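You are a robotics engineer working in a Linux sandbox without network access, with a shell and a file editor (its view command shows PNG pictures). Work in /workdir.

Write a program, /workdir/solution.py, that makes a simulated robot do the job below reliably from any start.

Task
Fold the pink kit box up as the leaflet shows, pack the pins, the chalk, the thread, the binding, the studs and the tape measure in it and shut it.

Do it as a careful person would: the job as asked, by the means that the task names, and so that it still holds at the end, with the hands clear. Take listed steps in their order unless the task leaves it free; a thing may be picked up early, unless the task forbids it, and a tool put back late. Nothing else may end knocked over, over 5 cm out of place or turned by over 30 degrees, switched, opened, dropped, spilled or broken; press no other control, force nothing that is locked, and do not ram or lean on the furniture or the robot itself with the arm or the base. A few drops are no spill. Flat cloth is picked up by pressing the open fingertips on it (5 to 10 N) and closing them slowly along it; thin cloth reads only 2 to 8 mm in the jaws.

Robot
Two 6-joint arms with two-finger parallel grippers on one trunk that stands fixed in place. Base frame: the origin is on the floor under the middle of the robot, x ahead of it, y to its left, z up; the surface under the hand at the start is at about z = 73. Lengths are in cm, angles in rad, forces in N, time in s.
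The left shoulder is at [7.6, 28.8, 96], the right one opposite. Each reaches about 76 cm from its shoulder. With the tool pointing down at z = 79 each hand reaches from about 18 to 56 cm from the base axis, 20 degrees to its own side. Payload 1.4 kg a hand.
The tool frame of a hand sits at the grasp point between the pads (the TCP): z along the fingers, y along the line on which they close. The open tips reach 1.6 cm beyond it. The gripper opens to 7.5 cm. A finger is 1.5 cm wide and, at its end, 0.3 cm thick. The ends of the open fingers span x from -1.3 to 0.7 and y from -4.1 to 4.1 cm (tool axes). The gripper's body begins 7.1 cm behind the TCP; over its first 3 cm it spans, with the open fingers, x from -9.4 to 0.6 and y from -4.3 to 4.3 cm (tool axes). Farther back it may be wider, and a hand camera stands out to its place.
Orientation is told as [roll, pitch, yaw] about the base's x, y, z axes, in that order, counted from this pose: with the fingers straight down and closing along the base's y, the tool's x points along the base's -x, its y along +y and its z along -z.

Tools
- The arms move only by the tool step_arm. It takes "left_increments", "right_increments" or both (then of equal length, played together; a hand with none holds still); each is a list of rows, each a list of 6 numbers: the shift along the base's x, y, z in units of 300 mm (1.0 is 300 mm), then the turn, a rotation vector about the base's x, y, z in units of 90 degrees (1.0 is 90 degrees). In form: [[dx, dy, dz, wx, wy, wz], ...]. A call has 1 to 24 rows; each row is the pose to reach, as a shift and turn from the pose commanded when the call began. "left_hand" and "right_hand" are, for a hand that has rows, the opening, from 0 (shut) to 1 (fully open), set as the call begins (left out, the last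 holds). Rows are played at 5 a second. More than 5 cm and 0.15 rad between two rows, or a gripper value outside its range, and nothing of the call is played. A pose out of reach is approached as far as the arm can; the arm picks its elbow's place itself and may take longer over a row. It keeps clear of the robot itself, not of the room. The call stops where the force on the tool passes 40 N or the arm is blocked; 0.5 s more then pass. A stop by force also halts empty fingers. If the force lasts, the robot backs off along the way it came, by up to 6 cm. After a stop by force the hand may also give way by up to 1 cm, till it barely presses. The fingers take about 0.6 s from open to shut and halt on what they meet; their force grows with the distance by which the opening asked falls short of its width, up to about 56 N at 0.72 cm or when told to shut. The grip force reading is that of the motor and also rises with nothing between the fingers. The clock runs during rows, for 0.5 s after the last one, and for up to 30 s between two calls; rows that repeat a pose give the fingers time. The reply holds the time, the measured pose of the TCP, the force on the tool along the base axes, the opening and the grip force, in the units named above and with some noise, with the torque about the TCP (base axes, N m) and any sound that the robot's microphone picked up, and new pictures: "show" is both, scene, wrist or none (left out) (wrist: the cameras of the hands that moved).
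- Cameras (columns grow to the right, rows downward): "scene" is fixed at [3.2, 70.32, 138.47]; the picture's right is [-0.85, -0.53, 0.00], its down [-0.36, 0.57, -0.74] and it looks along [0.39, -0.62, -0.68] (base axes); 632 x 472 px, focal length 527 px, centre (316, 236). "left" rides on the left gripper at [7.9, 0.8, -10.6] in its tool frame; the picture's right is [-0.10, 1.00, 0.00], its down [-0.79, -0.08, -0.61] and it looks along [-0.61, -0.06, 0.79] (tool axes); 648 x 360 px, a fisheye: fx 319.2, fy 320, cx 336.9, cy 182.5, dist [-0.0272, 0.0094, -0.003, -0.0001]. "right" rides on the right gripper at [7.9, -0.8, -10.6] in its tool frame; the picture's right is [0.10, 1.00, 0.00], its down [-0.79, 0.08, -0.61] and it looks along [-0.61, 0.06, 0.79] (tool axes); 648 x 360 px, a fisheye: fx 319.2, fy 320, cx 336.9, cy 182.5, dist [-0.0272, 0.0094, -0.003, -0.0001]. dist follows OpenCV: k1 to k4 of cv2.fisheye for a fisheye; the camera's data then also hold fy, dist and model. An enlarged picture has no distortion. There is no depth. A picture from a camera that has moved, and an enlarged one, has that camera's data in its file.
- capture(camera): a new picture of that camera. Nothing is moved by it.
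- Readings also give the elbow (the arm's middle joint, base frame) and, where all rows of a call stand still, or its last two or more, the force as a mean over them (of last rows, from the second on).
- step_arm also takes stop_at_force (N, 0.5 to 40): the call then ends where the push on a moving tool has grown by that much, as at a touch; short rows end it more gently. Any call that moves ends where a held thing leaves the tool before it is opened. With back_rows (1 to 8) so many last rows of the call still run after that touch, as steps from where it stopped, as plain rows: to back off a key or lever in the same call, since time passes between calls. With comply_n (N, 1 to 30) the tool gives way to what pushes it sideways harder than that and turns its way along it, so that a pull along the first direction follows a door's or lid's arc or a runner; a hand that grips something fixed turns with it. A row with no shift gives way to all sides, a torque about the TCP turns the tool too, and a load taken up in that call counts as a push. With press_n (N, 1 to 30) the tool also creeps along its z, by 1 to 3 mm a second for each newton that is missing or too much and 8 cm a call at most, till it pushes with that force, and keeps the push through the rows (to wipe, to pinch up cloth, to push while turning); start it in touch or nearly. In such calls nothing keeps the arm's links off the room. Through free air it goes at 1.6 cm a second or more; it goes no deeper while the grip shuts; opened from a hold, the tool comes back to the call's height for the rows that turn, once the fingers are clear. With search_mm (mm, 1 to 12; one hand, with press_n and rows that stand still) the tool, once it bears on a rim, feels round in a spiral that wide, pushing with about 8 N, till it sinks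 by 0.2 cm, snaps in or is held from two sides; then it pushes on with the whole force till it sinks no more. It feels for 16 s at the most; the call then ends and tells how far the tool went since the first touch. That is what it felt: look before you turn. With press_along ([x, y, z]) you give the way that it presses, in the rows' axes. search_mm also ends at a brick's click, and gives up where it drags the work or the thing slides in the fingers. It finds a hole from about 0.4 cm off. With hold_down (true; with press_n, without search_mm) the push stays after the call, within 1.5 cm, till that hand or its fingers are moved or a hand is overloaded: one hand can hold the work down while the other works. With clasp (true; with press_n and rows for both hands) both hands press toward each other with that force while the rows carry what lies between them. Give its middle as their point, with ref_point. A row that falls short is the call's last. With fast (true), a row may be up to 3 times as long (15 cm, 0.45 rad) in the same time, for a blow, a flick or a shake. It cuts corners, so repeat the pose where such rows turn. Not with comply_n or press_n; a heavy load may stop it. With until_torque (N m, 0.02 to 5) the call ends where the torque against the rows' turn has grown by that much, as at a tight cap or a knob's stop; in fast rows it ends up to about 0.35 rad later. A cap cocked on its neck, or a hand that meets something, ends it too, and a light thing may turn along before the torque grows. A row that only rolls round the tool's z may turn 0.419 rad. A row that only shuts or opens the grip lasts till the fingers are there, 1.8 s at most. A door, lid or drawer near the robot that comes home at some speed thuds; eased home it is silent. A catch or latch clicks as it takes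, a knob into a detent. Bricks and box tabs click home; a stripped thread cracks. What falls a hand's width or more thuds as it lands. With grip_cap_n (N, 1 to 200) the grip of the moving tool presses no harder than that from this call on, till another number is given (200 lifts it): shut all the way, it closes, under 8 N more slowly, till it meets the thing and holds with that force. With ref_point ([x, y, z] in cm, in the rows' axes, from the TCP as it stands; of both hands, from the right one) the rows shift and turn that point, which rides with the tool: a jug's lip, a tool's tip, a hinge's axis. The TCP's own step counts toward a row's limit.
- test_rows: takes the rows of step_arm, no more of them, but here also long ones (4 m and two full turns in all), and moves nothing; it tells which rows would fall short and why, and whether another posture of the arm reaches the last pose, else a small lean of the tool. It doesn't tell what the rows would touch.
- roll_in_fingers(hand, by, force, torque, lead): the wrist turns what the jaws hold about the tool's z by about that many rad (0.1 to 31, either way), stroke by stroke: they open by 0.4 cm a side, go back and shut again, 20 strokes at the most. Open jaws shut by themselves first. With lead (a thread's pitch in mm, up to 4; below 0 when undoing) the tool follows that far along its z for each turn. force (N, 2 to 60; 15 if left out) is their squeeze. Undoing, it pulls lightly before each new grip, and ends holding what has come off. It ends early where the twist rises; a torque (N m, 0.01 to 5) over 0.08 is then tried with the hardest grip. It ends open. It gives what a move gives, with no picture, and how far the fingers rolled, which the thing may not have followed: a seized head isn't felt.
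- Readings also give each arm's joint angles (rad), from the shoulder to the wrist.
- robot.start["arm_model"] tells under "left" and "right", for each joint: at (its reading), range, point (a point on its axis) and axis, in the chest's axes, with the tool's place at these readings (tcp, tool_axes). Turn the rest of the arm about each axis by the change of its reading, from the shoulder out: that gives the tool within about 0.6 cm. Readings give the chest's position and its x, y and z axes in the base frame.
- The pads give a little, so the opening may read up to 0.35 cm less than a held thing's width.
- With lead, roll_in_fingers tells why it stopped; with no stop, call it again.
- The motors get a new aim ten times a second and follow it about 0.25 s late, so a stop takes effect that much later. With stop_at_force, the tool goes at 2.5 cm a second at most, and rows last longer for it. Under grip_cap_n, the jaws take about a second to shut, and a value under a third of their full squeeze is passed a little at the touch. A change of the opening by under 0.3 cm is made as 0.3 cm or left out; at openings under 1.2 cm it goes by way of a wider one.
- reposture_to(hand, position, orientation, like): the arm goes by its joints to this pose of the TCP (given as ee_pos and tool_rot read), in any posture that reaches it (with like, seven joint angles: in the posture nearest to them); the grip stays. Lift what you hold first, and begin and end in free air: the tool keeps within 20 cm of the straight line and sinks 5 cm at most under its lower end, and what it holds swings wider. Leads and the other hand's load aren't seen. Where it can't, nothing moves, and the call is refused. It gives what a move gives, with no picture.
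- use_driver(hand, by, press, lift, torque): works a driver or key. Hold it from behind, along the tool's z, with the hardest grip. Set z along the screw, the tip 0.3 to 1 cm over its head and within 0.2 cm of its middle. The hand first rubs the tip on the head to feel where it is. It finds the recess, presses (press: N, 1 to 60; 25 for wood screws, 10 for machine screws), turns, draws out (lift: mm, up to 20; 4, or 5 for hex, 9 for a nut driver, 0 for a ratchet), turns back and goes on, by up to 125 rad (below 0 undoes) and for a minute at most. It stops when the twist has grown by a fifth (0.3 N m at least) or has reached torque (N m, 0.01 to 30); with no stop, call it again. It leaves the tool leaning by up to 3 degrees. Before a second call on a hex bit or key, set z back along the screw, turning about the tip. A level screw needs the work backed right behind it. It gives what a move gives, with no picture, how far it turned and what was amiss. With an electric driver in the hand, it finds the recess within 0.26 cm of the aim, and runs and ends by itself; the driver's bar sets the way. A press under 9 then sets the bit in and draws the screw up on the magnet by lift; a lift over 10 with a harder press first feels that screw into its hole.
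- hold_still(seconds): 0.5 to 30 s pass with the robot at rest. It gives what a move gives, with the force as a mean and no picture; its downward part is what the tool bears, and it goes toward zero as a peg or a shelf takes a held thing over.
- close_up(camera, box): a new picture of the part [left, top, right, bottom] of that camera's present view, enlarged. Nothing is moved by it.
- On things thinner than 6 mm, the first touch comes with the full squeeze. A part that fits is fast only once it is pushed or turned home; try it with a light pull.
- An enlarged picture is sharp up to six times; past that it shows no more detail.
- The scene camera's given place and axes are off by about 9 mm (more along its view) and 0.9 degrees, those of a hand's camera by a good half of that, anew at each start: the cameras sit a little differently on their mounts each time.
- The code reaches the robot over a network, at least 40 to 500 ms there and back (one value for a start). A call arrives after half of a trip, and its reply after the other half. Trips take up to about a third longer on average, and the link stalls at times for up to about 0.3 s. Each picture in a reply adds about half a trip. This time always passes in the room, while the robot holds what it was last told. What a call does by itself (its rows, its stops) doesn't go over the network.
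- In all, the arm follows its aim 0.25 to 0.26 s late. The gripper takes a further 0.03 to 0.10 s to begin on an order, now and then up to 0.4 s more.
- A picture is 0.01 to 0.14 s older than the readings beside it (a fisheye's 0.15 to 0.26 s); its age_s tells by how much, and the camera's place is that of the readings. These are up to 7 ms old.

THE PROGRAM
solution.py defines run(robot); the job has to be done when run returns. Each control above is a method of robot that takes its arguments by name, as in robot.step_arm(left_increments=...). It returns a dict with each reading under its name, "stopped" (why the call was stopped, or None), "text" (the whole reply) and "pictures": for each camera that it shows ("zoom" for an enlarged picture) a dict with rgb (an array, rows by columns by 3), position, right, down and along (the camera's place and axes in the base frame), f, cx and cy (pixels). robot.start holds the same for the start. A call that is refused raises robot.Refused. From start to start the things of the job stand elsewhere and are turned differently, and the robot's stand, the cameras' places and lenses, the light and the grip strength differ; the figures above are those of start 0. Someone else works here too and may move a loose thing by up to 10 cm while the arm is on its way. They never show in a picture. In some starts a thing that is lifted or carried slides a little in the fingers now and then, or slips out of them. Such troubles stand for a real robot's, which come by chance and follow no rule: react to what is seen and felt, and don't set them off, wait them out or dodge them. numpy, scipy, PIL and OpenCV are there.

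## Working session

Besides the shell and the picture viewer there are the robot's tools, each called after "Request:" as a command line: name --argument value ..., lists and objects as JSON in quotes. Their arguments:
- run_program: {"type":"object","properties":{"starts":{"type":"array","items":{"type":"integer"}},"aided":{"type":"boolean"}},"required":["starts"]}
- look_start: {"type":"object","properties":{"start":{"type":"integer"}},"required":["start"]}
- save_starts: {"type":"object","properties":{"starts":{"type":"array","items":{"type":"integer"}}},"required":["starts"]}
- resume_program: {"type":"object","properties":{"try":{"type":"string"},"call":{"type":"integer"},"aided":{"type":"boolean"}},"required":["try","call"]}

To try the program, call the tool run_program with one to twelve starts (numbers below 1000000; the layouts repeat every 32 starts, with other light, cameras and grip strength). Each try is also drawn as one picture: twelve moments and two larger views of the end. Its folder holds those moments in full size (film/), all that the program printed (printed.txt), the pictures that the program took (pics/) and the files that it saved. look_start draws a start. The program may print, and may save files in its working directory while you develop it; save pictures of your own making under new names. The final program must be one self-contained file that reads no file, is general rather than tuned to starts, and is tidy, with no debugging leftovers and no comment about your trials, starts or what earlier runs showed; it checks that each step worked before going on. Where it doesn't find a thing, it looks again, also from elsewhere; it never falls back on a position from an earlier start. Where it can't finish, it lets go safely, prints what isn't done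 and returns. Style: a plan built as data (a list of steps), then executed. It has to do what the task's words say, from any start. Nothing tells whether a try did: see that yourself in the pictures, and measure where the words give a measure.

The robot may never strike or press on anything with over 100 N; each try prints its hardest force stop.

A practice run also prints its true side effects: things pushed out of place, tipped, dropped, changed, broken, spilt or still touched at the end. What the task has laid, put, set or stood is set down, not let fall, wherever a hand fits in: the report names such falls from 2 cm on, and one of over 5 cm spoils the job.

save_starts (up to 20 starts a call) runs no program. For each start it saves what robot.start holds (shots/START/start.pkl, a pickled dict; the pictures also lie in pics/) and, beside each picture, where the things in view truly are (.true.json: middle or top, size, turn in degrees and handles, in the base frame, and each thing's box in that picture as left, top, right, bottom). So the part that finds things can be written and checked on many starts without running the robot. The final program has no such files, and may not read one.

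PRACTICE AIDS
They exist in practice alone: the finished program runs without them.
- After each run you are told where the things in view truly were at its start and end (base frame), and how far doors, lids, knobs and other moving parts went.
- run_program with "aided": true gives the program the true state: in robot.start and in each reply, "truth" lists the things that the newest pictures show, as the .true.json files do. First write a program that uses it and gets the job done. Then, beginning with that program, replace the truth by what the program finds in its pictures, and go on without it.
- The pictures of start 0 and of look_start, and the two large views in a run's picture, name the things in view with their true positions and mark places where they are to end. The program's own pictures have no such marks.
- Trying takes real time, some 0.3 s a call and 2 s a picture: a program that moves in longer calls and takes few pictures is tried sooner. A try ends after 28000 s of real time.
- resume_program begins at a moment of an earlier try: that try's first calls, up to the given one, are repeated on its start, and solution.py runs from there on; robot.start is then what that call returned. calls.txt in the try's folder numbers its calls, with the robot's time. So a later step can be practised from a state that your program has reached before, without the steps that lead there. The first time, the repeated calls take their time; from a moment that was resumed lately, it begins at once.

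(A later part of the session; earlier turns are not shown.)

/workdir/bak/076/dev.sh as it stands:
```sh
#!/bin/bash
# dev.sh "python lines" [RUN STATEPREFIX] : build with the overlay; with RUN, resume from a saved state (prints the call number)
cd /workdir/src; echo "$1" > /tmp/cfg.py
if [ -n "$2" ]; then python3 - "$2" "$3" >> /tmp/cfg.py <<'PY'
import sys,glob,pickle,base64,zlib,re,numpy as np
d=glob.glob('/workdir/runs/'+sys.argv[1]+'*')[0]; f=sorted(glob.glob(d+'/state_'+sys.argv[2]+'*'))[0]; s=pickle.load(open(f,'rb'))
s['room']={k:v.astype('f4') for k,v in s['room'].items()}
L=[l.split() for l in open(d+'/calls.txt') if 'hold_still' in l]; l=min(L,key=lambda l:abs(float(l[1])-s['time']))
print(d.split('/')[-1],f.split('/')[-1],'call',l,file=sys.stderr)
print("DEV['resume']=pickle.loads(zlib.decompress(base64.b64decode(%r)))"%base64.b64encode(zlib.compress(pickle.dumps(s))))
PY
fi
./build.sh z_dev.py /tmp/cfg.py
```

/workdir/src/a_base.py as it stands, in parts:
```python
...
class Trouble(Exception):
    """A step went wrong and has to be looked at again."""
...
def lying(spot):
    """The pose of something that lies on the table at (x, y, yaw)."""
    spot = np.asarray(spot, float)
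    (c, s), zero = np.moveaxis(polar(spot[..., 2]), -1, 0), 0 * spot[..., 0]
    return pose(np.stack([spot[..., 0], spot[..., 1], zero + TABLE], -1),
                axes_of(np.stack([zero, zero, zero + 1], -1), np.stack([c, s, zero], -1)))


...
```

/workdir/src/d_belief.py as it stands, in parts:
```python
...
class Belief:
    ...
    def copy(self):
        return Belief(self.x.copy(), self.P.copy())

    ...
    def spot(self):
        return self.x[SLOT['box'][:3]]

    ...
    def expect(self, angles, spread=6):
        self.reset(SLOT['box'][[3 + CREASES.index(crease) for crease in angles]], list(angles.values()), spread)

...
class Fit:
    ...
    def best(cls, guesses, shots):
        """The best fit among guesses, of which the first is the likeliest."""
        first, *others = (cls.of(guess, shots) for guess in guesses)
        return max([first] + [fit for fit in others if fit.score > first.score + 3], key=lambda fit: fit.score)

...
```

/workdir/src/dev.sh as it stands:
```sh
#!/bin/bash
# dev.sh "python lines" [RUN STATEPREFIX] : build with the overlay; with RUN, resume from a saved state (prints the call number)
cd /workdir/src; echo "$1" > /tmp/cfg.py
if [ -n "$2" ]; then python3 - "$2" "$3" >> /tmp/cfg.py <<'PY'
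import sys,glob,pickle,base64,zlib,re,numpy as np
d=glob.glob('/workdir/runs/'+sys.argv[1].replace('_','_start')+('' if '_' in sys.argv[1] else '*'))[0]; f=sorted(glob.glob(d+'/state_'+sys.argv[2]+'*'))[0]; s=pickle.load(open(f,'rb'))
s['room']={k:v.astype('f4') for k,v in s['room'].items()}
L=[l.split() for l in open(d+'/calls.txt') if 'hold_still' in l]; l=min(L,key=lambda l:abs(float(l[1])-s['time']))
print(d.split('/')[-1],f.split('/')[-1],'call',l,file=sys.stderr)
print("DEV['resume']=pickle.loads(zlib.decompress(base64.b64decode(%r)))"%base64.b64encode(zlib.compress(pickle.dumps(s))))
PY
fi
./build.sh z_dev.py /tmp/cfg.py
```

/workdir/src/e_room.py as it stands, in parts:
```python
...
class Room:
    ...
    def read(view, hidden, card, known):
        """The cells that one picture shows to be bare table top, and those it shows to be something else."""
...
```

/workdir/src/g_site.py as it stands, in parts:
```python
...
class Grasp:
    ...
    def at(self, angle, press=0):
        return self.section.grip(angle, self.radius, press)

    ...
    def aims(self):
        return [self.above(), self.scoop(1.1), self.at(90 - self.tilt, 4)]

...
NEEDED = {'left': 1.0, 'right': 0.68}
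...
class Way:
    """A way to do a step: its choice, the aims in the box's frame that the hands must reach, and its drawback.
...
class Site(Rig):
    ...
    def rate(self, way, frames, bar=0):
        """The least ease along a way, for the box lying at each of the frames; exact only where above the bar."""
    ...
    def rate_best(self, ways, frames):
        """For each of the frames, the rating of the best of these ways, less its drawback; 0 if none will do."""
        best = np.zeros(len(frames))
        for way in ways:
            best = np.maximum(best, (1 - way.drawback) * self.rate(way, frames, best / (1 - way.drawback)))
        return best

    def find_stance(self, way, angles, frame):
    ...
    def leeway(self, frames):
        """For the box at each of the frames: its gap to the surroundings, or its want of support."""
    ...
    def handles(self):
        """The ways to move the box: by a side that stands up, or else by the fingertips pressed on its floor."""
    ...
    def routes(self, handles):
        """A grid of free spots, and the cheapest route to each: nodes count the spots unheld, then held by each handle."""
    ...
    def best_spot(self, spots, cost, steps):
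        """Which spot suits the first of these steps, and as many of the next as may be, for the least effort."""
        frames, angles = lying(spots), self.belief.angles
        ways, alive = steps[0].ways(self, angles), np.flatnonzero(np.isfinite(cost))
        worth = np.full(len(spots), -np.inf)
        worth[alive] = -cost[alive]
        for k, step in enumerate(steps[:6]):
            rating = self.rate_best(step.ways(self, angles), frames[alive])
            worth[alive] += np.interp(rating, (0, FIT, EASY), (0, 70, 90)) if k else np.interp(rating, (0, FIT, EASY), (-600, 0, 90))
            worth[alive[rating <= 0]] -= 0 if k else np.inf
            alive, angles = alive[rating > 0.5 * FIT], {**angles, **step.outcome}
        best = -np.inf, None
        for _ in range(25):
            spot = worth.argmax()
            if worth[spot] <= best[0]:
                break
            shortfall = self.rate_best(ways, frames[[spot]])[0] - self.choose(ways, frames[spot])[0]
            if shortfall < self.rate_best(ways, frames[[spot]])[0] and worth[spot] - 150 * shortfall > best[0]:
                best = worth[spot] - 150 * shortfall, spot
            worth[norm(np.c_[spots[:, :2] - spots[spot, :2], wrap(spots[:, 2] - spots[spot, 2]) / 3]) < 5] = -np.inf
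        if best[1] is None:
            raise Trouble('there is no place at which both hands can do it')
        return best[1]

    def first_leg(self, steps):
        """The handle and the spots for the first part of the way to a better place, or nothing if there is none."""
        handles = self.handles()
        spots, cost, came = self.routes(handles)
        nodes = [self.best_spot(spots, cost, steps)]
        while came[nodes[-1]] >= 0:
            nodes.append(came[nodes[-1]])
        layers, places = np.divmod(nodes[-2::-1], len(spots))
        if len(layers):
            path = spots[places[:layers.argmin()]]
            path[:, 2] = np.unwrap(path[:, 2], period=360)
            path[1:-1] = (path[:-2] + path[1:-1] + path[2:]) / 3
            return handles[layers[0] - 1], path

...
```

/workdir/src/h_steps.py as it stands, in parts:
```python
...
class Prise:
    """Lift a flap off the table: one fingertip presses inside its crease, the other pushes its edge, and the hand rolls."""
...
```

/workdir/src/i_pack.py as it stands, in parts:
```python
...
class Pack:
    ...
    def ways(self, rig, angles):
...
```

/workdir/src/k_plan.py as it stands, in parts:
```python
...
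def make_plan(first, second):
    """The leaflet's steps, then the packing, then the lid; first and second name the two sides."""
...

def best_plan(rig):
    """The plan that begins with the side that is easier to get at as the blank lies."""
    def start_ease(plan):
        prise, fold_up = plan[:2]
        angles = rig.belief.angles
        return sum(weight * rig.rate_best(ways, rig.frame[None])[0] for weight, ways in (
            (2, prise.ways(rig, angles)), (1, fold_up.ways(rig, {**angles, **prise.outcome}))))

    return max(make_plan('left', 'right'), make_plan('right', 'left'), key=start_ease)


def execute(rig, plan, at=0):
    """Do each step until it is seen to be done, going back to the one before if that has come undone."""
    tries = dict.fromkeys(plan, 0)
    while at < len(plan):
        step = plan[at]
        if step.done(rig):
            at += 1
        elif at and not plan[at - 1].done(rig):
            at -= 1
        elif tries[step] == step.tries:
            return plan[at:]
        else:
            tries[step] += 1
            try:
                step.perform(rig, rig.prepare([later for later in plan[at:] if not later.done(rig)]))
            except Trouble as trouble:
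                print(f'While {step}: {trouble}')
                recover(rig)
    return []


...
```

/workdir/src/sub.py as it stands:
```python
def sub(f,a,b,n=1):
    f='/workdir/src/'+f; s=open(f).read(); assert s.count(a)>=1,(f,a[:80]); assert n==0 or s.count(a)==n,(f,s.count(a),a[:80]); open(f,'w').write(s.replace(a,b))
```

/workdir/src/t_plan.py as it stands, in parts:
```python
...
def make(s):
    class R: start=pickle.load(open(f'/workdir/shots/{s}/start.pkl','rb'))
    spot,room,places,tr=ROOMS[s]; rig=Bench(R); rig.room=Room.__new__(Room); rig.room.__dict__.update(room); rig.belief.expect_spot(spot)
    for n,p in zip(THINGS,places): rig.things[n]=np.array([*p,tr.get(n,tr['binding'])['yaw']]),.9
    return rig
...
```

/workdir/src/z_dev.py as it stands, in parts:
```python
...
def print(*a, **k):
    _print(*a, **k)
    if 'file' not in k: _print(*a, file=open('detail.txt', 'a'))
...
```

```bash
cd /workdir/src; cat > /tmp/y.py <<'EOF'
import sys; a=sys.argv[1:]; sys.argv=sys.argv[:1]
exec(open('/workdir/src/t_plan.py').read().split("if __name__")[0])
rig=make(int(a[0])); yaw=rig.belief.spot[2]
xs=np.arange(62,17,-4); ys=np.arange(66,-12,-4)
sp=np.array([(x,y,yaw) for x in xs for y in ys]); fr=lying(sp); lee=rig.leeway(fr)
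def show(*R):
    for i,x in enumerate(xs): print(f'{x:3d}',' | '.join(''.join('#' if v is None else '.' if v<=0 else str(min(9,int(v*5))) for v in r.reshape(len(xs),-1)[i]) for r in R))
R=[lee/5]
R.append(np.max([rig.rate(h,fr) for h in rig.handles()],0))
for side in ('left side','right side'):
    R.append(rig.rate_best(Prise(side,1.2).ways(rig,rig.belief.angles),fr))
    b=rig.belief.copy(); rig.belief.expect({side:22})
    R.append(np.max([np.minimum(rig.rate(h,fr),rig.rate(Way(None,h.choice[1].aims()),fr)) for h in rig.handles() if h.choice],0)); rig.belief=b
print('leeway drag | priseL takeL | priseR takeR; y from 66 down by 4'); show(*R)
EOF
python3 /tmp/y.py 25
```

```text
leeway drag | priseL takeL | priseR takeR; y from 66 down by 4
 62 .................... | .......36........... | .................... | .................... | .................... | ...99999999999994...
 58 .....31............. | .......699996....... | .................... | .................... | .................... | ...9999999999999999.
 54 .....34333330....... | ....99999999998..... | .................... | .................... | .................... | ...99999999999999999
 50 .....37777751....... | .1999999999999999... | .................... | .................... | .................... | ...99999999999999999
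 46 .....379999740...... | 9999999999999999999. | .................... | .................... | ....12210431........ | ...79999999999999999
 42 .....157876441...... | 99999999999999999999 | .................... | .................... | ...45443244310...... | ...69998000000000000
 38 ......15432000...... | 99999999999999999999 | .................... | .................... | ...7765421001011.... | ...69996............
 34 .......21........... | 99999999999999999999 | ..000............... | .1.................. | ...9986531....0121.. | ...56996............
 30 .................... | 99999999999999999999 | .356642............. | 9999504............. | ...990.............. | ...16991............
 26 .................... | 99999999999999999999 | .79999852........... | 99999875............ | ...490.............. | ...1694.............
 22 .................... | 999999985555555442.. | .9993331............ | 999999995........... | ...21............... | ...1692.............
 18 .................... | 999993.............. | .999................ | 9999999953.......... | ...2................ | ...1691.............
```

```bash
cd /workdir/src; cat > /tmp/ed.py <<'EOF'
exec(open('/workdir/src/sub.py').read())
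sub('g_site.py','''        """Which spot suits the first of these steps, and as many of the next as may be, for the least effort."""''','''        """The worth and number of the spot that suits the first of these steps, and as many of the next as may be."""''')
sub('g_site.py','''        if best[1] is None:
            raise Trouble('there is no place at which both hands can do it')
        return best[1]
''','''        return best
''')
sub('g_site.py','''        nodes = [self.best_spot(spots, cost, steps)]
''','''        nodes = [self.best_spot(spots, cost, steps)[1]]
        if nodes[0] is None:
            raise Trouble('there is no place at which it can be done')
''')
s=open('/workdir/src/k_plan.py').read(); a=s.index('def best_plan'); b=s.index('def execute')
s=s[:a]+'''def best_plan(rig):
    """The plan that begins with the side that is easier to get at."""
    spots, cost, _ = rig.routes(rig.handles())
    return max(make_plan('left', 'right'), make_plan('right', 'left'), key=lambda plan: rig.best_spot(spots, cost, plan[:2])[0])


'''+s[b:]; open('/workdir/src/k_plan.py','w').write(s)
EOF
python3 /tmp/ed.py; ./dev.sh "DEV.update()"; (nice python3 t_plan.py 25 2 4 29 30 31 $(seq 0 1) 3 $(seq 5 24) 26 27 28 > /tmp/plan.txt 2>&1 &) ; sleep 200; cat /tmp/plan.txt
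```

```text
2399 ../solution.py
25 [ 49.   24.7 155.1]: >drag(45,27,155) Pr0.9 >(33,33,101) Fo Pr Fo >(43,23,-163) Ea Ea Pr Ra Ro Ea >(51,19,95) Ea0.8 Pr Fo Pr0.9 >(61,19,65) Fo >(37,-1,-1) Pr Fo Pa Pa Pa Pa Pa Pa >(31,11,5) Cr Sh 7 legs 42 s
2 [34.4 25.2 11.8]: >drag(36,21,12) Pr0.4 !!Fold >(32,23,72) Pr Fo !!Ear >(32,13,-24) Ea0.9 >(34,15,-12) Pr0.9 !!RaiseFront >(34,27,90) Ro0.3 >(32,37,-156) Ea Ea >(18,25,-102) Pr Fo Pr Fo >(30,45,-168) Pr Fo !!Pack >(32,21,174) Pa Pa Pa Pa0.8 Pa >(34,15,12) Cr Sh 10 legs 38 s
4 [ 30.8  17.7 -56.2]: >drag(27,28,-56) Pr >(35,32,100) Fo Pr Fo >(35,26,4) Ea0.5 >(33,38,-158) Ea >(31,38,64) >(33,30,10) Pr >(29,36,-128) Ra0.7 >(31,32,100) >(35,22,64) >(33,32,88) Ro0.0 >(35,46,-164) Ea Ea >(23,82,154) Pr Fo Pr Fo >(23,72,112) Pr Fo Pa Pa !!Pack Pa Pa Pa >(33,16,10) Cr0.6 Sh0.6 14 legs 67 s
29 [ 32.1  20.6 -61.8]: Pr >(32,27,-104) Fo Pr Fo >(36,29,172) Ea Ea Pr Ra Ro0.7 Ea >(54,29,70) Ea0.6 Pr Fo0.8 Pr >(60,41,112) Fo Pr0.7 Fo >(32,7,40) Pa Pa Pa Pa Pa Pa >(32,11,4) Cr Sh 6 legs 41 s
```

Request:
run_program --starts '[35,37,38,39,40,41]' --aided true

```text
start 35: the program ran to its end; ended at 2224 s after 780 calls; force stops 7, the hardest at 44 N; side effects: none; picture: runs/079_start35/film.png
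truly, at the start (base frame, cm): pink kit box middle [35.7, 22.5, 73.1], turned -50.0 degrees; pins middle [30.2, -7.4, 74.8], turned 30.0 degrees; pink kit box inside top [35.9, 22.6, 73.3], turned -50.0 degrees; chalk middle [42.8, -11.2, 74.7], turned 20.0 degrees; thread middle [38.2, -23.5, 74.8], turned 34.0 degrees; binding middle [46.8, -19.2, 74.8], turned 23.0 degrees; studs middle [38.8, -3.1, 74.8], turned 26.0 degrees; tape measure middle [34.4, -15.3, 74.8], turned 26.0 degrees; pink kit box right front ear middle [35.8, 5.6, 73.1], turned to -0.0 degrees (shut 90.0, open 0.0); pink kit box front wall middle [27.6, 15.7, 73.1], turned to -0.0 degrees (shut 90.0, open 0.0); pink kit box wall top middle [25.5, 14.0, 73.1], turned to -0.0 degrees (shut 90.0, open 0.0); pink kit box inner wall middle [23.4, 12.3, 73.1], turned to -0.0 degrees (shut 90.0, open 0.0); pink kit box right side middle [44.1, 12.5, 73.1], turned to 0.0 degrees (shut 90.0, open 0.0); small work board middle [38.5, -13.3, 73.4], turned 26.0 degrees; pink kit box left front ear middle [19.1, 25.7, 73.1], turned to -0.0 degrees (shut 90.0, open 0.0); pink kit box right back ear middle [52.2, 19.2, 73.1], turned to 0.0 degrees (shut 90.0, open 0.0)
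truly, at the end (base frame, cm): pink kit box middle [35.2, 13.9, 73.1], turned 6.0 degrees; pins middle [28.9, 9.5, 74.2], turned 95.0 degrees; pink kit box inside top [35.2, 14.1, 73.3], turned 6.0 degrees; chalk middle [42.8, -11.2, 74.7], turned 20.0 degrees; thread middle [38.2, -23.5, 74.8], turned 34.0 degrees; binding middle [46.8, -19.2, 74.8], turned 23.0 degrees; studs middle [38.8, -3.1, 74.8], turned 26.0 degrees; tape measure middle [34.4, -15.3, 74.8], turned 26.0 degrees; pink kit box right back ear middle [42.3, 22.6, 75.5], turned to 89.2 degrees (shut 90.0, open 0.0); pink kit box right lid wing middle [43.0, 35.8, 75.0], turned to 93.6 degrees (shut 90.0, open 0.0); pink kit box lid middle [33.0, 34.4, 73.2], turned to -0.0 degrees (shut 90.0, open 0.0); pink kit box back wall middle [34.1, 24.4, 73.2], turned to 0.0 degrees (shut 90.0, open 0.0); pink kit box left back ear middle [26.4, 21.1, 75.6], turned to 85.1 degrees (shut 90.0, open 0.0); pink kit box lid flap middle [32.1, 43.0, 74.8], turned to 57.9 degrees (shut 90.0, open 0.0); pink kit box right side middle [45.8, 15.0, 75.6], turned to 90.1 degrees (shut 90.0, open 0.0); pink kit box left lid wing middle [23.0, 33.7, 75.0], turned to 93.9 degrees (shut 90.0, open 0.0)
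truly, parts that move: pink kit box right front ear turns from 90 (shut) to 0 (open) degrees: -0 at the start, -18.8 to 154.7 on the way, 89.6 at the end; pink kit box front wall turns from 90 (shut) to 0 (open) degrees: -0 at the start, -0.2 to 90.6 on the way, 89.5 at the end; pink kit box wall top turns from 90 (shut) to 0 (open) degrees: -0 at the start, -0.5 to 82 on the way, 79.7 at the end; pink kit box inner wall turns from 90 (shut) to 0 (open) degrees: -0 at the start, -0.2 to 125.7 on the way, 99.3 at the end; pink kit box right side turns from 90 (shut) to 0 (open) degrees: 0 at the start, 0 to 144.3 on the way, 90.1 at the end; pink kit box left front ear turns from 90 (shut) to 0 (open) degrees: -0 at the start, -16 to 147.5 on the way, 89.6 at the end; pink kit box right back ear turns from 90 (shut) to 0 (open) degrees: 0 at the start, -19.1 to 154.2 on the way, 89.2 at the end; pink kit box back wall turns from 90 (shut) to 0 (open) degrees: -0 at the start, -1.8 to 0.6 on the way, 0 at the end
While lifting the left wing: refused: row 5 steps farther than a row can; nothing moved
While packing the chalk: refused: row 1 steps farther than a row can; nothing moved
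While packing the chalk: refused: row 1 steps farther than a row can; nothing moved
While packing the chalk: refused: row 1 steps farther than a row can; nothing moved
While packing the chalk: refused: row 1 steps farther than a row can; nothing moved
While packing the chalk: refused: row 1 steps farther than a row can; nothing moved
While packing the chalk: refused: row 1 steps farther than a row can; nothing moved
Not done: packing the chalk, packing the thread, packing the binding, packing the studs, packing the tape measure, raising the back wall, shutting the lid
cpu 267

start 37: the program ran to its end; ended at 2037 s after 810 calls; force stops 0; side effects: none; picture: runs/079_start37/film.png
truly, at the start (base frame, cm): pink kit box middle [32.2, 27.2, 73.1], turned -19.0 degrees; pins middle [26.8, -24.7, 74.8], turned 100.0 degrees; pink kit box inside top [32.3, 27.3, 73.3], turned -19.0 degrees; chalk middle [34.7, -14.2, 74.7], turned 90.0 degrees; thread middle [44.7, -22.8, 74.8], turned 104.0 degrees; binding middle [43.7, -13.2, 74.8], turned 93.0 degrees; studs middle [25.8, -15.2, 74.8], turned 96.0 degrees; tape measure middle [35.7, -23.5, 74.8], turned 96.0 degrees; pink kit box inner wall middle [27.1, 12.0, 73.1], turned to -0.0 degrees (shut 90.0, open 0.0); pink kit box wall top middle [27.9, 14.6, 73.1], turned to -0.0 degrees (shut 90.0, open 0.0); pink kit box front wall middle [28.8, 17.2, 73.1], turned to -0.0 degrees (shut 90.0, open 0.0); small work board middle [35.2, -19.0, 73.4], turned 96.0 degrees; pink kit box right front ear middle [41.1, 12.8, 73.1], turned to -0.0 degrees (shut 90.0, open 0.0); pink kit box left front ear middle [16.4, 21.2, 73.1], turned to -0.0 degrees (shut 90.0, open 0.0); pink kit box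 right side middle [44.6, 23.0, 73.1], turned to 0.0 degrees (shut 90.0, open 0.0); pink kit box left side middle [19.9, 31.4, 73.1], turned to 0.0 degrees (shut 90.0, open 0.0)
truly, at the end (base frame, cm): pink kit box middle [34.0, 14.5, 73.1], turned 15.0 degrees; pink kit box back wall middle [32.0, 22.5, 75.6], turned to 87.5 degrees (shut 90.0, open 0.0); pink kit box lid middle [33.9, 15.2, 77.6], turned to 94.9 degrees (shut 90.0, open 0.0); pink kit box right lid wing middle [43.7, 17.5, 75.8], turned to 92.3 degrees (shut 90.0, open 0.0); pink kit box right side middle [44.4, 17.2, 75.6], turned to 89.8 degrees (shut 90.0, open 0.0); small work board middle [35.2, -19.0, 73.4], turned 96.0 degrees; pink kit box wall top middle [36.0, 6.9, 78.0], turned to 77.1 degrees (shut 90.0, open 0.0); pink kit box inner wall middle [35.9, 7.3, 75.7], turned to 101.8 degrees (shut 90.0, open 0.0); pink kit box left lid wing middle [24.1, 12.4, 75.8], turned to 92.4 degrees (shut 90.0, open 0.0); pink kit box front wall middle [36.1, 6.6, 75.6], turned to 89.6 degrees (shut 90.0, open 0.0); pink kit box left side middle [23.7, 11.8, 75.6], turned to 89.7 degrees (shut 90.0, open 0.0)
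truly, parts that move: pink kit box inner wall turns from 90 (shut) to 0 (open) degrees: -0 at the start, -0 to 127.6 on the way, 101.8 at the end; pink kit box wall top turns from 90 (shut) to 0 (open) degrees: -0 at the start, -0.9 to 80.4 on the way, 77.1 at the end; pink kit box front wall turns from 90 (shut) to 0 (open) degrees: -0 at the start, -0.3 to 90.6 on the way, 89.6 at the end; pink kit box right front ear turns from 90 (shut) to 0 (open) degrees: -0 at the start, -19.2 to 154.9 on the way, 89.6 at the end; pink kit box left front ear turns from 90 (shut) to 0 (open) degrees: -0 at the start, -19.3 to 147.6 on the way, 89.6 at the end; pink kit box right side turns from 90 (shut) to 0 (open) degrees: 0 at the start, 0 to 144.4 on the way, 89.8 at the end; pink kit box left side turns from 90 (shut) to 0 (open) degrees: 0 at the start, 0 to 144.5 on the way, 89.7 at the end; pink kit box back wall turns from 90 (shut) to 0 (open) degrees: -0 at the start, -0.9 to 90.5 on the way, 87.5 at the end
While turning in the left back ear: the arms would meet
While turning in the left back ear: the arms would meet
While shutting the lid: refused: row 1 steps farther than a row can; nothing moved
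While shutting the lid: refused: row 1 steps farther than a row can; nothing moved
The box is folded, packed and shut.
cpu 129

start 38: the program ran to its end; ended at 1826 s after 734 calls; force stops 0; side effects: none; picture: runs/079_start38/film.png
truly, at the start (base frame, cm): pink kit box middle [33.5, 21.8, 73.1], turned -94.0 degrees; pins middle [47.3, -28.2, 74.8], turned 178.0 degrees; pink kit box inside top [33.7, 21.7, 73.3], turned -94.0 degrees; chalk middle [38.7, -18.2, 74.7], turned 168.0 degrees; thread middle [49.3, -10.3, 74.8], turned -178.0 degrees; binding middle [39.7, -9.3, 74.8], turned 171.0 degrees; studs middle [37.7, -27.1, 74.8], turned 174.0 degrees; tape measure middle [48.1, -19.3, 74.8], turned 174.0 degrees; pink kit box right side middle [32.6, 8.7, 73.1], turned to 0.0 degrees (shut 90.0, open 0.0); pink kit box right front ear middle [21.9, 9.5, 73.1], turned to -0.0 degrees (shut 90.0, open 0.0); small work board middle [43.5, -18.7, 73.4], turned 174.0 degrees; pink kit box right back ear middle [43.1, 8.0, 73.1], turned to 0.0 degrees (shut 90.0, open 0.0); pink kit box front wall middle [23.0, 22.5, 73.1], turned to -0.0 degrees (shut 90.0, open 0.0); pink kit box wall top middle [20.2, 22.7, 73.1], turned to -0.0 degrees (shut 90.0, open 0.0); pink kit box back wall middle [44.1, 21.0, 73.1], turned to -0.0 degrees (shut 90.0, open 0.0); pink kit box inner wall middle [17.6, 22.9, 73.1], turned to -0.0 degrees (shut 90.0, open 0.0)
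truly, at the end (base frame, cm): pink kit box back wall middle [29.1, 17.4, 75.6], turned to 87.5 degrees (shut 90.0, open 0.0); small work board middle [43.5, -18.7, 73.4], turned 174.0 degrees; pink kit box lid middle [28.8, 9.9, 77.7], turned to 94.2 degrees (shut 90.0, open 0.0); pink kit box right lid wing middle [39.0, 9.3, 75.9], turned to 91.3 degrees (shut 90.0, open 0.0); pink kit box right side middle [39.4, 8.8, 75.6], turned to 90.3 degrees (shut 90.0, open 0.0); pink kit box left back ear middle [21.1, 17.3, 75.6], turned to 89.7 degrees (shut 90.0, open 0.0); pink kit box wall top middle [28.5, 1.3, 78.0], turned to 77.1 degrees (shut 90.0, open 0.0); pink kit box left lid wing middle [18.7, 10.0, 75.9], turned to 91.8 degrees (shut 90.0, open 0.0); pink kit box left side middle [18.1, 9.5, 75.6], turned to 89.5 degrees (shut 90.0, open 0.0); pink kit box inner wall middle [28.5, 1.7, 75.7], turned to 101.9 degrees (shut 90.0, open 0.0); pink kit box front wall middle [28.5, 1.0, 75.6], turned to 89.6 degrees (shut 90.0, open 0.0)
truly, parts that move: pink kit box right side turns from 90 (shut) to 0 (open) degrees: 0 at the start, 0 to 143.7 on the way, 90.3 at the end; pink kit box right front ear turns from 90 (shut) to 0 (open) degrees: -0 at the start, -17.3 to 146.8 on the way, 89.6 at the end; pink kit box right back ear turns from 90 (shut) to 0 (open) degrees: 0 at the start, -17.6 to 154.4 on the way, 89.4 at the end; pink kit box front wall turns from 90 (shut) to 0 (open) degrees: -0 at the start, -0.6 to 90.6 on the way, 89.6 at the end; pink kit box wall top turns from 90 (shut) to 0 (open) degrees: -0 at the start, -0.8 to 79.6 on the way, 77.1 at the end; pink kit box back wall turns from 90 (shut) to 0 (open) degrees: -0 at the start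, -0.7 to 90.5 on the way, 87.5 at the end; pink kit box inner wall turns from 90 (shut) to 0 (open) degrees: -0 at the start, -0 to 124.6 on the way, 101.9 at the end; pink kit box left back ear turns from 90 (shut) to 0 (open) degrees: 0 at the start, -17.5 to 145.2 on the way, 89.7 at the end
While turning in the right front ear: the arm fell short
While turning in the left back ear: the arms would meet
The box is folded, packed and shut.
cpu 116

start 39: the program ran to its end; ended at 1305 s after 457 calls; force stops 0; side effects: none; picture: runs/079_start39/film.png
truly, at the start (base frame, cm): pink kit box middle [29.8, 8.7, 73.1], turned -71.0 degrees; pins middle [30.0, -22.8, 74.8], turned 62.0 degrees; pink kit box inside top [29.9, 8.8, 73.3], turned -71.0 degrees; chalk middle [42.7, -19.3, 74.7], turned 52.0 degrees; thread middle [45.4, -32.2, 74.8], turned 66.0 degrees; binding middle [50.4, -24.0, 74.8], turned 55.0 degrees; studs middle [35.0, -14.6, 74.8], turned 58.0 degrees; tape measure middle [37.8, -27.3, 74.8], turned 58.0 degrees; pink kit box front wall middle [19.8, 5.3, 73.1], turned to -0.0 degrees (shut 90.0, open 0.0); pink kit box right side middle [34.0, -3.6, 73.1], turned to 0.0 degrees (shut 90.0, open 0.0); pink kit box wall top middle [17.2, 4.4, 73.1], turned to -0.0 degrees (shut 90.0, open 0.0); pink kit box right front ear middle [23.9, -7.1, 73.1], turned to -0.0 degrees (shut 90.0, open 0.0); pink kit box inner wall middle [14.7, 3.5, 73.1], turned to -0.0 degrees (shut 90.0, open 0.0); pink kit box back wall middle [39.8, 12.2, 73.1], turned to -0.0 degrees (shut 90.0, open 0.0); pink kit box right back ear middle [44.0, -0.2, 73.1], turned to 0.0 degrees (shut 90.0, open 0.0); pink kit box left side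 middle [25.5, 21.1, 73.1], turned to 0.0 degrees (shut 90.0, open 0.0)
truly, at the end (base frame, cm): pink kit box middle [40.3, 25.8, 73.1], turned 174.0 degrees; pins middle [30.0, -22.8, 74.8], turned 62.0 degrees; pink kit box inside top [40.2, 25.6, 73.3], turned 174.0 degrees; chalk middle [42.7, -19.3, 74.7], turned 52.0 degrees; thread middle [45.4, -32.2, 74.8], turned 66.0 degrees; binding middle [50.4, -24.0, 74.8], turned 55.0 degrees; studs middle [35.0, -14.6, 74.8], turned 58.0 degrees; tape measure middle [37.8, -27.3, 74.8], turned 58.0 degrees; pink kit box wall top middle [41.1, 33.6, 78.0], turned to 79.5 degrees (shut 90.0, open 0.0); pink kit box inner wall middle [41.0, 33.2, 75.7], turned to 99.5 degrees (shut 90.0, open 0.0); pink kit box front wall middle [41.1, 33.9, 75.6], turned to 89.5 degrees (shut 90.0, open 0.0); pink kit box left front ear middle [48.8, 32.8, 75.6], turned to 89.6 degrees (shut 90.0, open 0.0); pink kit box right side middle [29.6, 26.8, 75.6], turned to 88.7 degrees (shut 90.0, open 0.0); pink kit box left side middle [50.9, 24.7, 75.6], turned to 88.7 degrees (shut 90.0, open 0.0); small work board middle [40.2, -23.4, 73.4], turned 58.0 degrees; pink kit box left back ear middle [49.5, 14.3, 75.6], turned to 7.8 degrees (shut 90.0, open 0.0)
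truly, parts that move: pink kit box front wall turns from 90 (shut) to 0 (open) degrees: -0 at the start, -0.2 to 90.6 on the way, 89.5 at the end; pink kit box right side turns from 90 (shut) to 0 (open) degrees: 0 at the start, 0 to 144.2 on the way, 88.7 at the end; pink kit box wall top turns from 90 (shut) to 0 (open) degrees: -0 at the start, -0.3 to 81.8 on the way, 79.5 at the end; pink kit box right front ear turns from 90 (shut) to 0 (open) degrees: -0 at the start, -18.7 to 154.7 on the way, 89.6 at the end; pink kit box inner wall turns from 90 (shut) to 0 (open) degrees: -0 at the start, -0 to 128.5 on the way, 99.5 at the end; pink kit box back wall turns from 90 (shut) to 0 (open) degrees: -0 at the start, -0.9 to 0.4 on the way, 0 at the end; pink kit box right back ear turns from 90 (shut) to 0 (open) degrees: 0 at the start, -19.1 to 0.2 on the way, -7.5 at the end; pink kit box left side turns from 90 (shut) to 0 (open) degrees: 0 at the start, 0 to 144.7 on the way, 88.7 at the end
While turning in the left back ear: no free way for the left arm
While turning in the left back ear: the arm fell short
While turning in the left back ear: the arm fell short
While turning in the left back ear: the arm fell short
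While turning in the left back ear: the arm fell short
While turning in the left back ear: the arm fell short
Not done: turning in the left back ear, turning in the right back ear, lifting the left wing, folding the left wing, lifting the right wing, folding the right wing, lifting the lid flap, folding the lid flap, packing the pins, packing the chalk, packing the thread, packing the binding, packing the studs, packing the tape measure, raising the back wall, shutting the lid
cpu 105

start 40: the program ran to its end; ended at 1122 s after 436 calls; force stops 0; side effects: none; picture: runs/079_start40/film.png
truly, at the start (base frame, cm): pink kit box middle [36.0, 25.1, 73.1], turned 16.0 degrees; pins middle [38.5, -30.1, 74.8], turned 114.0 degrees; pink kit box inside top [36.0, 25.3, 73.3], turned 16.0 degrees; chalk middle [43.7, -18.0, 74.7], turned 104.0 degrees; thread middle [55.4, -24.0, 74.8], turned 118.0 degrees; binding middle [52.2, -15.0, 74.8], turned 107.0 degrees; studs middle [35.2, -21.0, 74.8], turned 110.0 degrees; tape measure middle [46.9, -26.9, 74.8], turned 110.0 degrees; pink kit box left front ear middle [26.5, 11.1, 73.1], turned to -0.0 degrees (shut 90.0, open 0.0); pink kit box inner wall middle [40.5, 9.8, 73.1], turned to -0.0 degrees (shut 90.0, open 0.0); pink kit box wall top middle [39.8, 12.3, 73.1], turned to -0.0 degrees (shut 90.0, open 0.0); small work board middle [45.3, -22.5, 73.4], turned 110.0 degrees; pink kit box front wall middle [39.0, 15.0, 73.1], turned to -0.0 degrees (shut 90.0, open 0.0); pink kit box left side middle [23.5, 21.4, 73.1], turned to 0.0 degrees (shut 90.0, open 0.0); pink kit box right front ear middle [51.6, 18.5, 73.1], turned to -0.0 degrees (shut 90.0, open 0.0); pink kit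 box right side middle [48.5, 28.8, 73.1], turned to 0.0 degrees (shut 90.0, open 0.0)
truly, at the end (base frame, cm): pink kit box middle [58.6, 44.2, 73.2], turned 122.0 degrees; pins middle [38.5, -30.1, 74.8], turned 114.0 degrees; pink kit box inside top [58.5, 44.1, 73.3], turned 122.0 degrees; chalk middle [43.7, -18.0, 74.7], turned 104.0 degrees; thread middle [55.4, -24.0, 74.8], turned 118.0 degrees; binding middle [52.2, -15.0, 74.8], turned 107.0 degrees; studs middle [35.2, -21.0, 74.8], turned 110.0 degrees; tape measure middle [46.9, -26.9, 74.8], turned 110.0 degrees; pink kit box left lid wing middle [46.0, 24.7, 75.0], turned to 93.9 degrees (shut 90.0, open 0.0); pink kit box lid middle [41.0, 33.4, 73.1], turned to 0.0 degrees (shut 90.0, open 0.0); pink kit box lid flap middle [32.8, 28.4, 73.2], turned to 1.4 degrees (shut 90.0, open 0.0); pink kit box right lid wing middle [35.3, 42.1, 75.0], turned to 85.5 degrees (shut 90.0, open 0.0); small work board middle [45.3, -22.5, 73.4], turned 110.0 degrees; pink kit box left back ear middle [55.9, 33.2, 75.6], turned to 85.6 degrees (shut 90.0, open 0.0); pink kit box back wall middle [49.6, 38.7, 73.2], turned to -0.0 degrees (shut 90.0, open 0.0); pink kit box right back ear middle [47.8, 46.9, 75.6], turned to 90.0 degrees (shut 90.0, open 0.0)
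truly, parts that move: pink kit box left front ear turns from 90 (shut) to 0 (open) degrees: -0 at the start, -20.3 to 147.4 on the way, 89.6 at the end; pink kit box inner wall turns from 90 (shut) to 0 (open) degrees: -0 at the start, -0.1 to 124.9 on the way, 100.4 at the end; pink kit box wall top turns from 90 (shut) to 0 (open) degrees: -0 at the start, -0.1 to 80.5 on the way, 78.6 at the end; pink kit box front wall turns from 90 (shut) to 0 (open) degrees: -0 at the start, -0.2 to 90.6 on the way, 89.5 at the end; pink kit box left side turns from 90 (shut) to 0 (open) degrees: 0 at the start, 0 to 144.9 on the way, 88.7 at the end; pink kit box right front ear turns from 90 (shut) to 0 (open) degrees: -0 at the start, -19.6 to 154.3 on the way, 89.6 at the end; pink kit box right side turns from 90 (shut) to 0 (open) degrees: 0 at the start, 0 to 144.6 on the way, 89.3 at the end; pink kit box back wall turns from 90 (shut) to 0 (open) degrees: -0 at the start, -1.1 to 0.4 on the way, -0 at the end
While folding the right wing: stopped in row 19 (left hand): the arm was blocked; the commanded pose is now the measured one
Not done: folding the right wing, lifting the lid flap, folding the lid flap, packing the pins, packing the chalk, packing the thread, packing the binding, packing the studs, packing the tape measure, raising the back wall, shutting the lid
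cpu 85

start 41: the program ran to its end; ended at 1963 s after 764 calls; force stops 0; side effects: none; picture: runs/079_start41/film.png
truly, at the start (base frame, cm): pink kit box middle [37.7, 15.1, 73.1], turned -76.0 degrees; pins middle [48.2, -16.6, 74.8], turned -49.0 degrees; pink kit box inside top [37.9, 15.1, 73.3], turned -76.0 degrees; chalk middle [46.8, -29.6, 74.7], turned -59.0 degrees; thread middle [33.8, -27.3, 74.8], turned -45.0 degrees; binding middle [39.6, -35.0, 74.8], turned -56.0 degrees; studs middle [54.0, -24.3, 74.8], turned -53.0 degrees; tape measure middle [41.1, -22.1, 74.8], turned -53.0 degrees; pink kit box right front ear middle [30.6, -0.2, 73.1], turned to -0.0 degrees (shut 90.0, open 0.0); pink kit box wall top middle [24.8, 11.8, 73.1], turned to -0.0 degrees (shut 90.0, open 0.0); pink kit box inner wall middle [22.2, 11.1, 73.1], turned to -0.0 degrees (shut 90.0, open 0.0); pink kit box front wall middle [27.5, 12.5, 73.1], turned to -0.0 degrees (shut 90.0, open 0.0); pink kit box right side middle [41.0, 2.4, 73.1], turned to 0.0 degrees (shut 90.0, open 0.0); small work board middle [43.9, -25.8, 73.4], turned -53.0 degrees; pink kit box left front ear middle [24.1, 25.1, 73.1], turned to -0.0 degrees (shut 90.0, open 0.0); pink kit box left side middle [34.5, 27.8, 73.1], turned to 0.0 degrees (shut 90.0, open 0.0)
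truly, at the end (base frame, cm): pink kit box middle [34.8, 13.8, 73.1], turned 9.0 degrees; pink kit box back wall middle [33.6, 21.9, 75.6], turned to 87.5 degrees (shut 90.0, open 0.0); pink kit box lid middle [34.7, 14.5, 77.8], turned to 93.9 degrees (shut 90.0, open 0.0); small work board middle [43.9, -25.8, 73.4], turned -53.0 degrees; pink kit box right lid wing middle [44.8, 15.7, 75.9], turned to 92.5 degrees (shut 90.0, open 0.0); pink kit box right side middle [45.3, 15.3, 75.6], turned to 90.1 degrees (shut 90.0, open 0.0); pink kit box left back ear middle [25.8, 20.3, 75.6], turned to 89.4 degrees (shut 90.0, open 0.0); pink kit box wall top middle [36.0, 6.0, 78.0], turned to 79.3 degrees (shut 90.0, open 0.0); pink kit box left lid wing middle [24.7, 12.7, 75.9], turned to 92.1 degrees (shut 90.0, open 0.0); pink kit box inner wall middle [35.9, 6.4, 75.7], turned to 99.7 degrees (shut 90.0, open 0.0); pink kit box left side middle [24.3, 12.2, 75.6], turned to 89.4 degrees (shut 90.0, open 0.0); pink kit box front wall middle [36.0, 5.7, 75.6], turned to 89.5 degrees (shut 90.0, open 0.0)
truly, parts that move: pink kit box right front ear turns from 90 (shut) to 0 (open) degrees: -0 at the start, -17 to 154.7 on the way, 89.6 at the end; pink kit box wall top turns from 90 (shut) to 0 (open) degrees: -0 at the start, -1.1 to 81.9 on the way, 79.3 at the end; pink kit box inner wall turns from 90 (shut) to 0 (open) degrees: -0 at the start, -0 to 127.7 on the way, 99.7 at the end; pink kit box front wall turns from 90 (shut) to 0 (open) degrees: -0 at the start, -0.3 to 90.6 on the way, 89.5 at the end; pink kit box right side turns from 90 (shut) to 0 (open) degrees: 0 at the start, 0 to 143.6 on the way, 90.1 at the end; pink kit box left front ear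 turns from 90 (shut) to 0 (open) degrees: -0 at the start, -17.7 to 147.2 on the way, 89.6 at the end; pink kit box left side turns from 90 (shut) to 0 (open) degrees: 0 at the start, 0 to 143.9 on the way, 89.4 at the end; pink kit box left back ear turns from 90 (shut) to 0 (open) degrees: 0 at the start, -18.1 to 145.7 on the way, 89.4 at the end
While turning in the left back ear: the arms would meet
The box is folded, packed and shut.
cpu 113
```

```bash
cd /workdir
./det 079_35 -s; ./det 079_35 -t 3 1 | head -70
```

```text
118 0 lifting left side 0.9; 145 0 lifting left side 0.9; 170 slide ('left side', 30) [36.2 22.5 -50.9] [32.2 42.5 -44.9]; 202 1 folding left side 2.0; 251 2 lifting right side 1.8; 277 2 lifting right side 1.8; 303 3 folding right side 1.2; 356 slide ('right side', 0) [33.8 41.6 -44.4] [45.8 27.6 -152.4]; 384 4 turning in left front ear (1, 148) 1.6; 451 5 turning in right front ear (-1, 155) 1.8; 519 6 lifting inner wall 2.0; 548 6 lifting inner wall 2.0; 572 slide ('left side', 0) [45.7 28.2 -151.4] [31.7 36.2 -157.4]; 606 7 raising front wall 0.7; 669 8 locking inner wall 0.7; 775 8 locking inner wall 0.7; 885 8 locking inner wall 0.8; 995 8 locking inner wall 0.8; 1068 slide ('left side', 0) [31.5 36.2 -157.2] [33.5 42.2 -157.2]; 1107 9 turning in left back ear (1, 148) 2.0; 1174 10 turning in right back ear (-1, 155) 2.0; 1245 slide ('left side', -10) [33. 42.5 -157.3] [61. 28.5 -283.3]; While lifting left wing: refused: row 5 steps farther than a row can; nothing moved; 1384 11 lifting left wing 2.0; 1416 11 lifting left wing 2.0; 1441 11 lifting left wing 2.0; 1465 12 folding left wing 2.0; 1518 13 lifting right wing 2.0; 1543 13 lifting right wing 2.0; 1567 14 folding right wing 2.0; 1620 slide ('right side', -10) [55.1 34.3 95.2] [35.1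 14.3 5.2]; 1652 15 lifting lid flap 2.0; 1680 16 folding lid flap 2.0; 1734 17 packing pins ('right', (0, 180, 0)) 2.0; 1765 18 packing chalk ('left', (10, 0, 0)) 2.0; While packing chalk: refused: row 1 steps farther than a row can; nothing moved; 1840 18 packing chalk ('left', (10, 0, 0)) 2.0; While packing chalk: refused: row 1 steps farther than a row can; nothing moved; 1916 18 packing chalk ('left', (10, 0, 0)) 2.0; While packing chalk: refused: row 1 steps farther than a row can; nothing moved; 1991 18 packing chalk ('left', (10, 0, 0)) 2.0; While packing chalk: refused: row 1 steps farther than a row can; nothing moved; 2067 18 packing chalk ('left', (10, 0, 0)) 2.0; While packing chalk: refused: row 1 steps farther than a row can; nothing moved; 2142 18 packing chalk ('left', (10, 0, 0)) 2.0; While packing chalk: refused: row 1 steps farther than a row can; nothing moved; 
669 == 8 locking the inner wall ([5.0, -8.2], 1, 0) 0.7
679 see r 0.83 (32,37,-157) e[0.5 -0.2 -0. ] ls=86/85
690 see l 0.91 (32,36,-157) e[0.6 -0.3 0. ]
745 STOP stopped in row 2 (left hand): the force on the tool passed its limit at 42 N  []
751 STOP stopped in row 14 (left hand): the force on the tool passed its limit at 42 N  []
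757 STOP stopped in row 14 (left hand): the force on the tool passed its limit at 44 N  []
768 see lrs 0.87 !lfe2/18 (32,36,-157) e[0.6 -0.3 -1.1] fw=52/52 wt=41/40 iw=73/72
775 == 8 locking the inner wall ([5.0, -8.2], 1, 0) 0.7
788 see r 0.84 !lfe3/19 (32,36,-157) e[0.6 -0.3 -1.1]
800 see l 0.86 (32,36,-157) e[0.6 -0.3 -1. ]
855 STOP stopped in row 2 (left hand): the force on the tool passed its limit at 42 N  []
867 STOP stopped in row 3 (left hand): the force on the tool passed its limit at 41 N  []
878 see lrs 0.86 !lfe1/16 (32,36,-157) e[0.6 -0.3 -0.8]
885 == 8 locking the inner wall ([5.0, -8.2], 1, 0) 0.8
897 see r 0.77 !lfe1/16 (32,36,-157) e[0.5 -0.3 -0.8]
910 see l 0.86 (32,36,-157) e[0.5 -0.3 -0.7]
966 STOP stopped in row 2 (left hand): the force on the tool passed its limit at 42 N  []
978 STOP stopped in row 2 (left hand): the force on the tool passed its limit at 42 N  []
989 see lrs 0.91 !lfe1/14 (31,36,-157) e[0.6 -0.3 -1. ]
--
1240 see lr 0.90 !lbe10/21 (33,42,-157) e[0.7 -0.3 -0.3] rbe=90/89
1245 slide ('left side', -10) [33. 42.5 -157.3] [61. 28.5 -283.3]
1264 see l 0.93 (33,43,-157) e[0.7 -0.2 -0.1]
While lifting the left wing: refused: row 5 steps farther than a row can; nothing moved
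1322 see llrr 0.92 !lbe19/53 (55,34,95) e[0.7 -0.7 -1. ]
--
1763 see r 0.95 (36,13,5) e[0.6 -0.5 -0.8]
1763 thing pins True [0.5] [0.3 0.1 5.4] [-6.9 -3.2 95.2]
1765 == 18 packing the chalk ('left', (10, 0, 0)) 2.0
While packing the chalk: refused: row 1 steps farther than a row can; nothing moved
1835 see llrr 0.84 (36,14,6) e[0.4 -0.2 -0.4] fw=88/90 bw=5/0? lf=82/58?
1840 == 18 packing the chalk ('left', (10, 0, 0)) 2.0
While packing the chalk: refused: row 1 steps farther than a row can; nothing moved
1911 see llrr 0.88 (36,14,5) e[0.5 -0.2 -0.5] lf=69/58?
1916 == 18 packing the chalk ('left', (10, 0, 0)) 2.0
While packing the chalk: refused: row 1 steps farther than a row can; nothing moved
1986 see llrr 0.92 (36,14,5) e[0.5 -0.2 -0.6] lf=60/58?
1991 == 18 packing the chalk ('left', (10, 0, 0)) 2.0
While packing the chalk: refused: row 1 steps farther than a row can; nothing moved
2063 see llrr 0.93 (36,14,5) e[0.5 -0.2 -0.6] lf=55/58?
2067 == 18 packing the chalk ('left', (10, 0, 0)) 2.0
While packing the chalk: refused: row 1 steps farther than a row can; nothing moved
2138 see llrr 0.93 (36,14,5) e[0.5 -0.2 -0.6]
2142 == 18 packing the chalk ('left', (10, 0, 0)) 2.0
While packing the chalk: refused: row 1 steps farther than a row can; nothing moved
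2212 see llrr 0.94 (36,14,5) e[0.5 -0.2 -0.5] lf=51/58?
```

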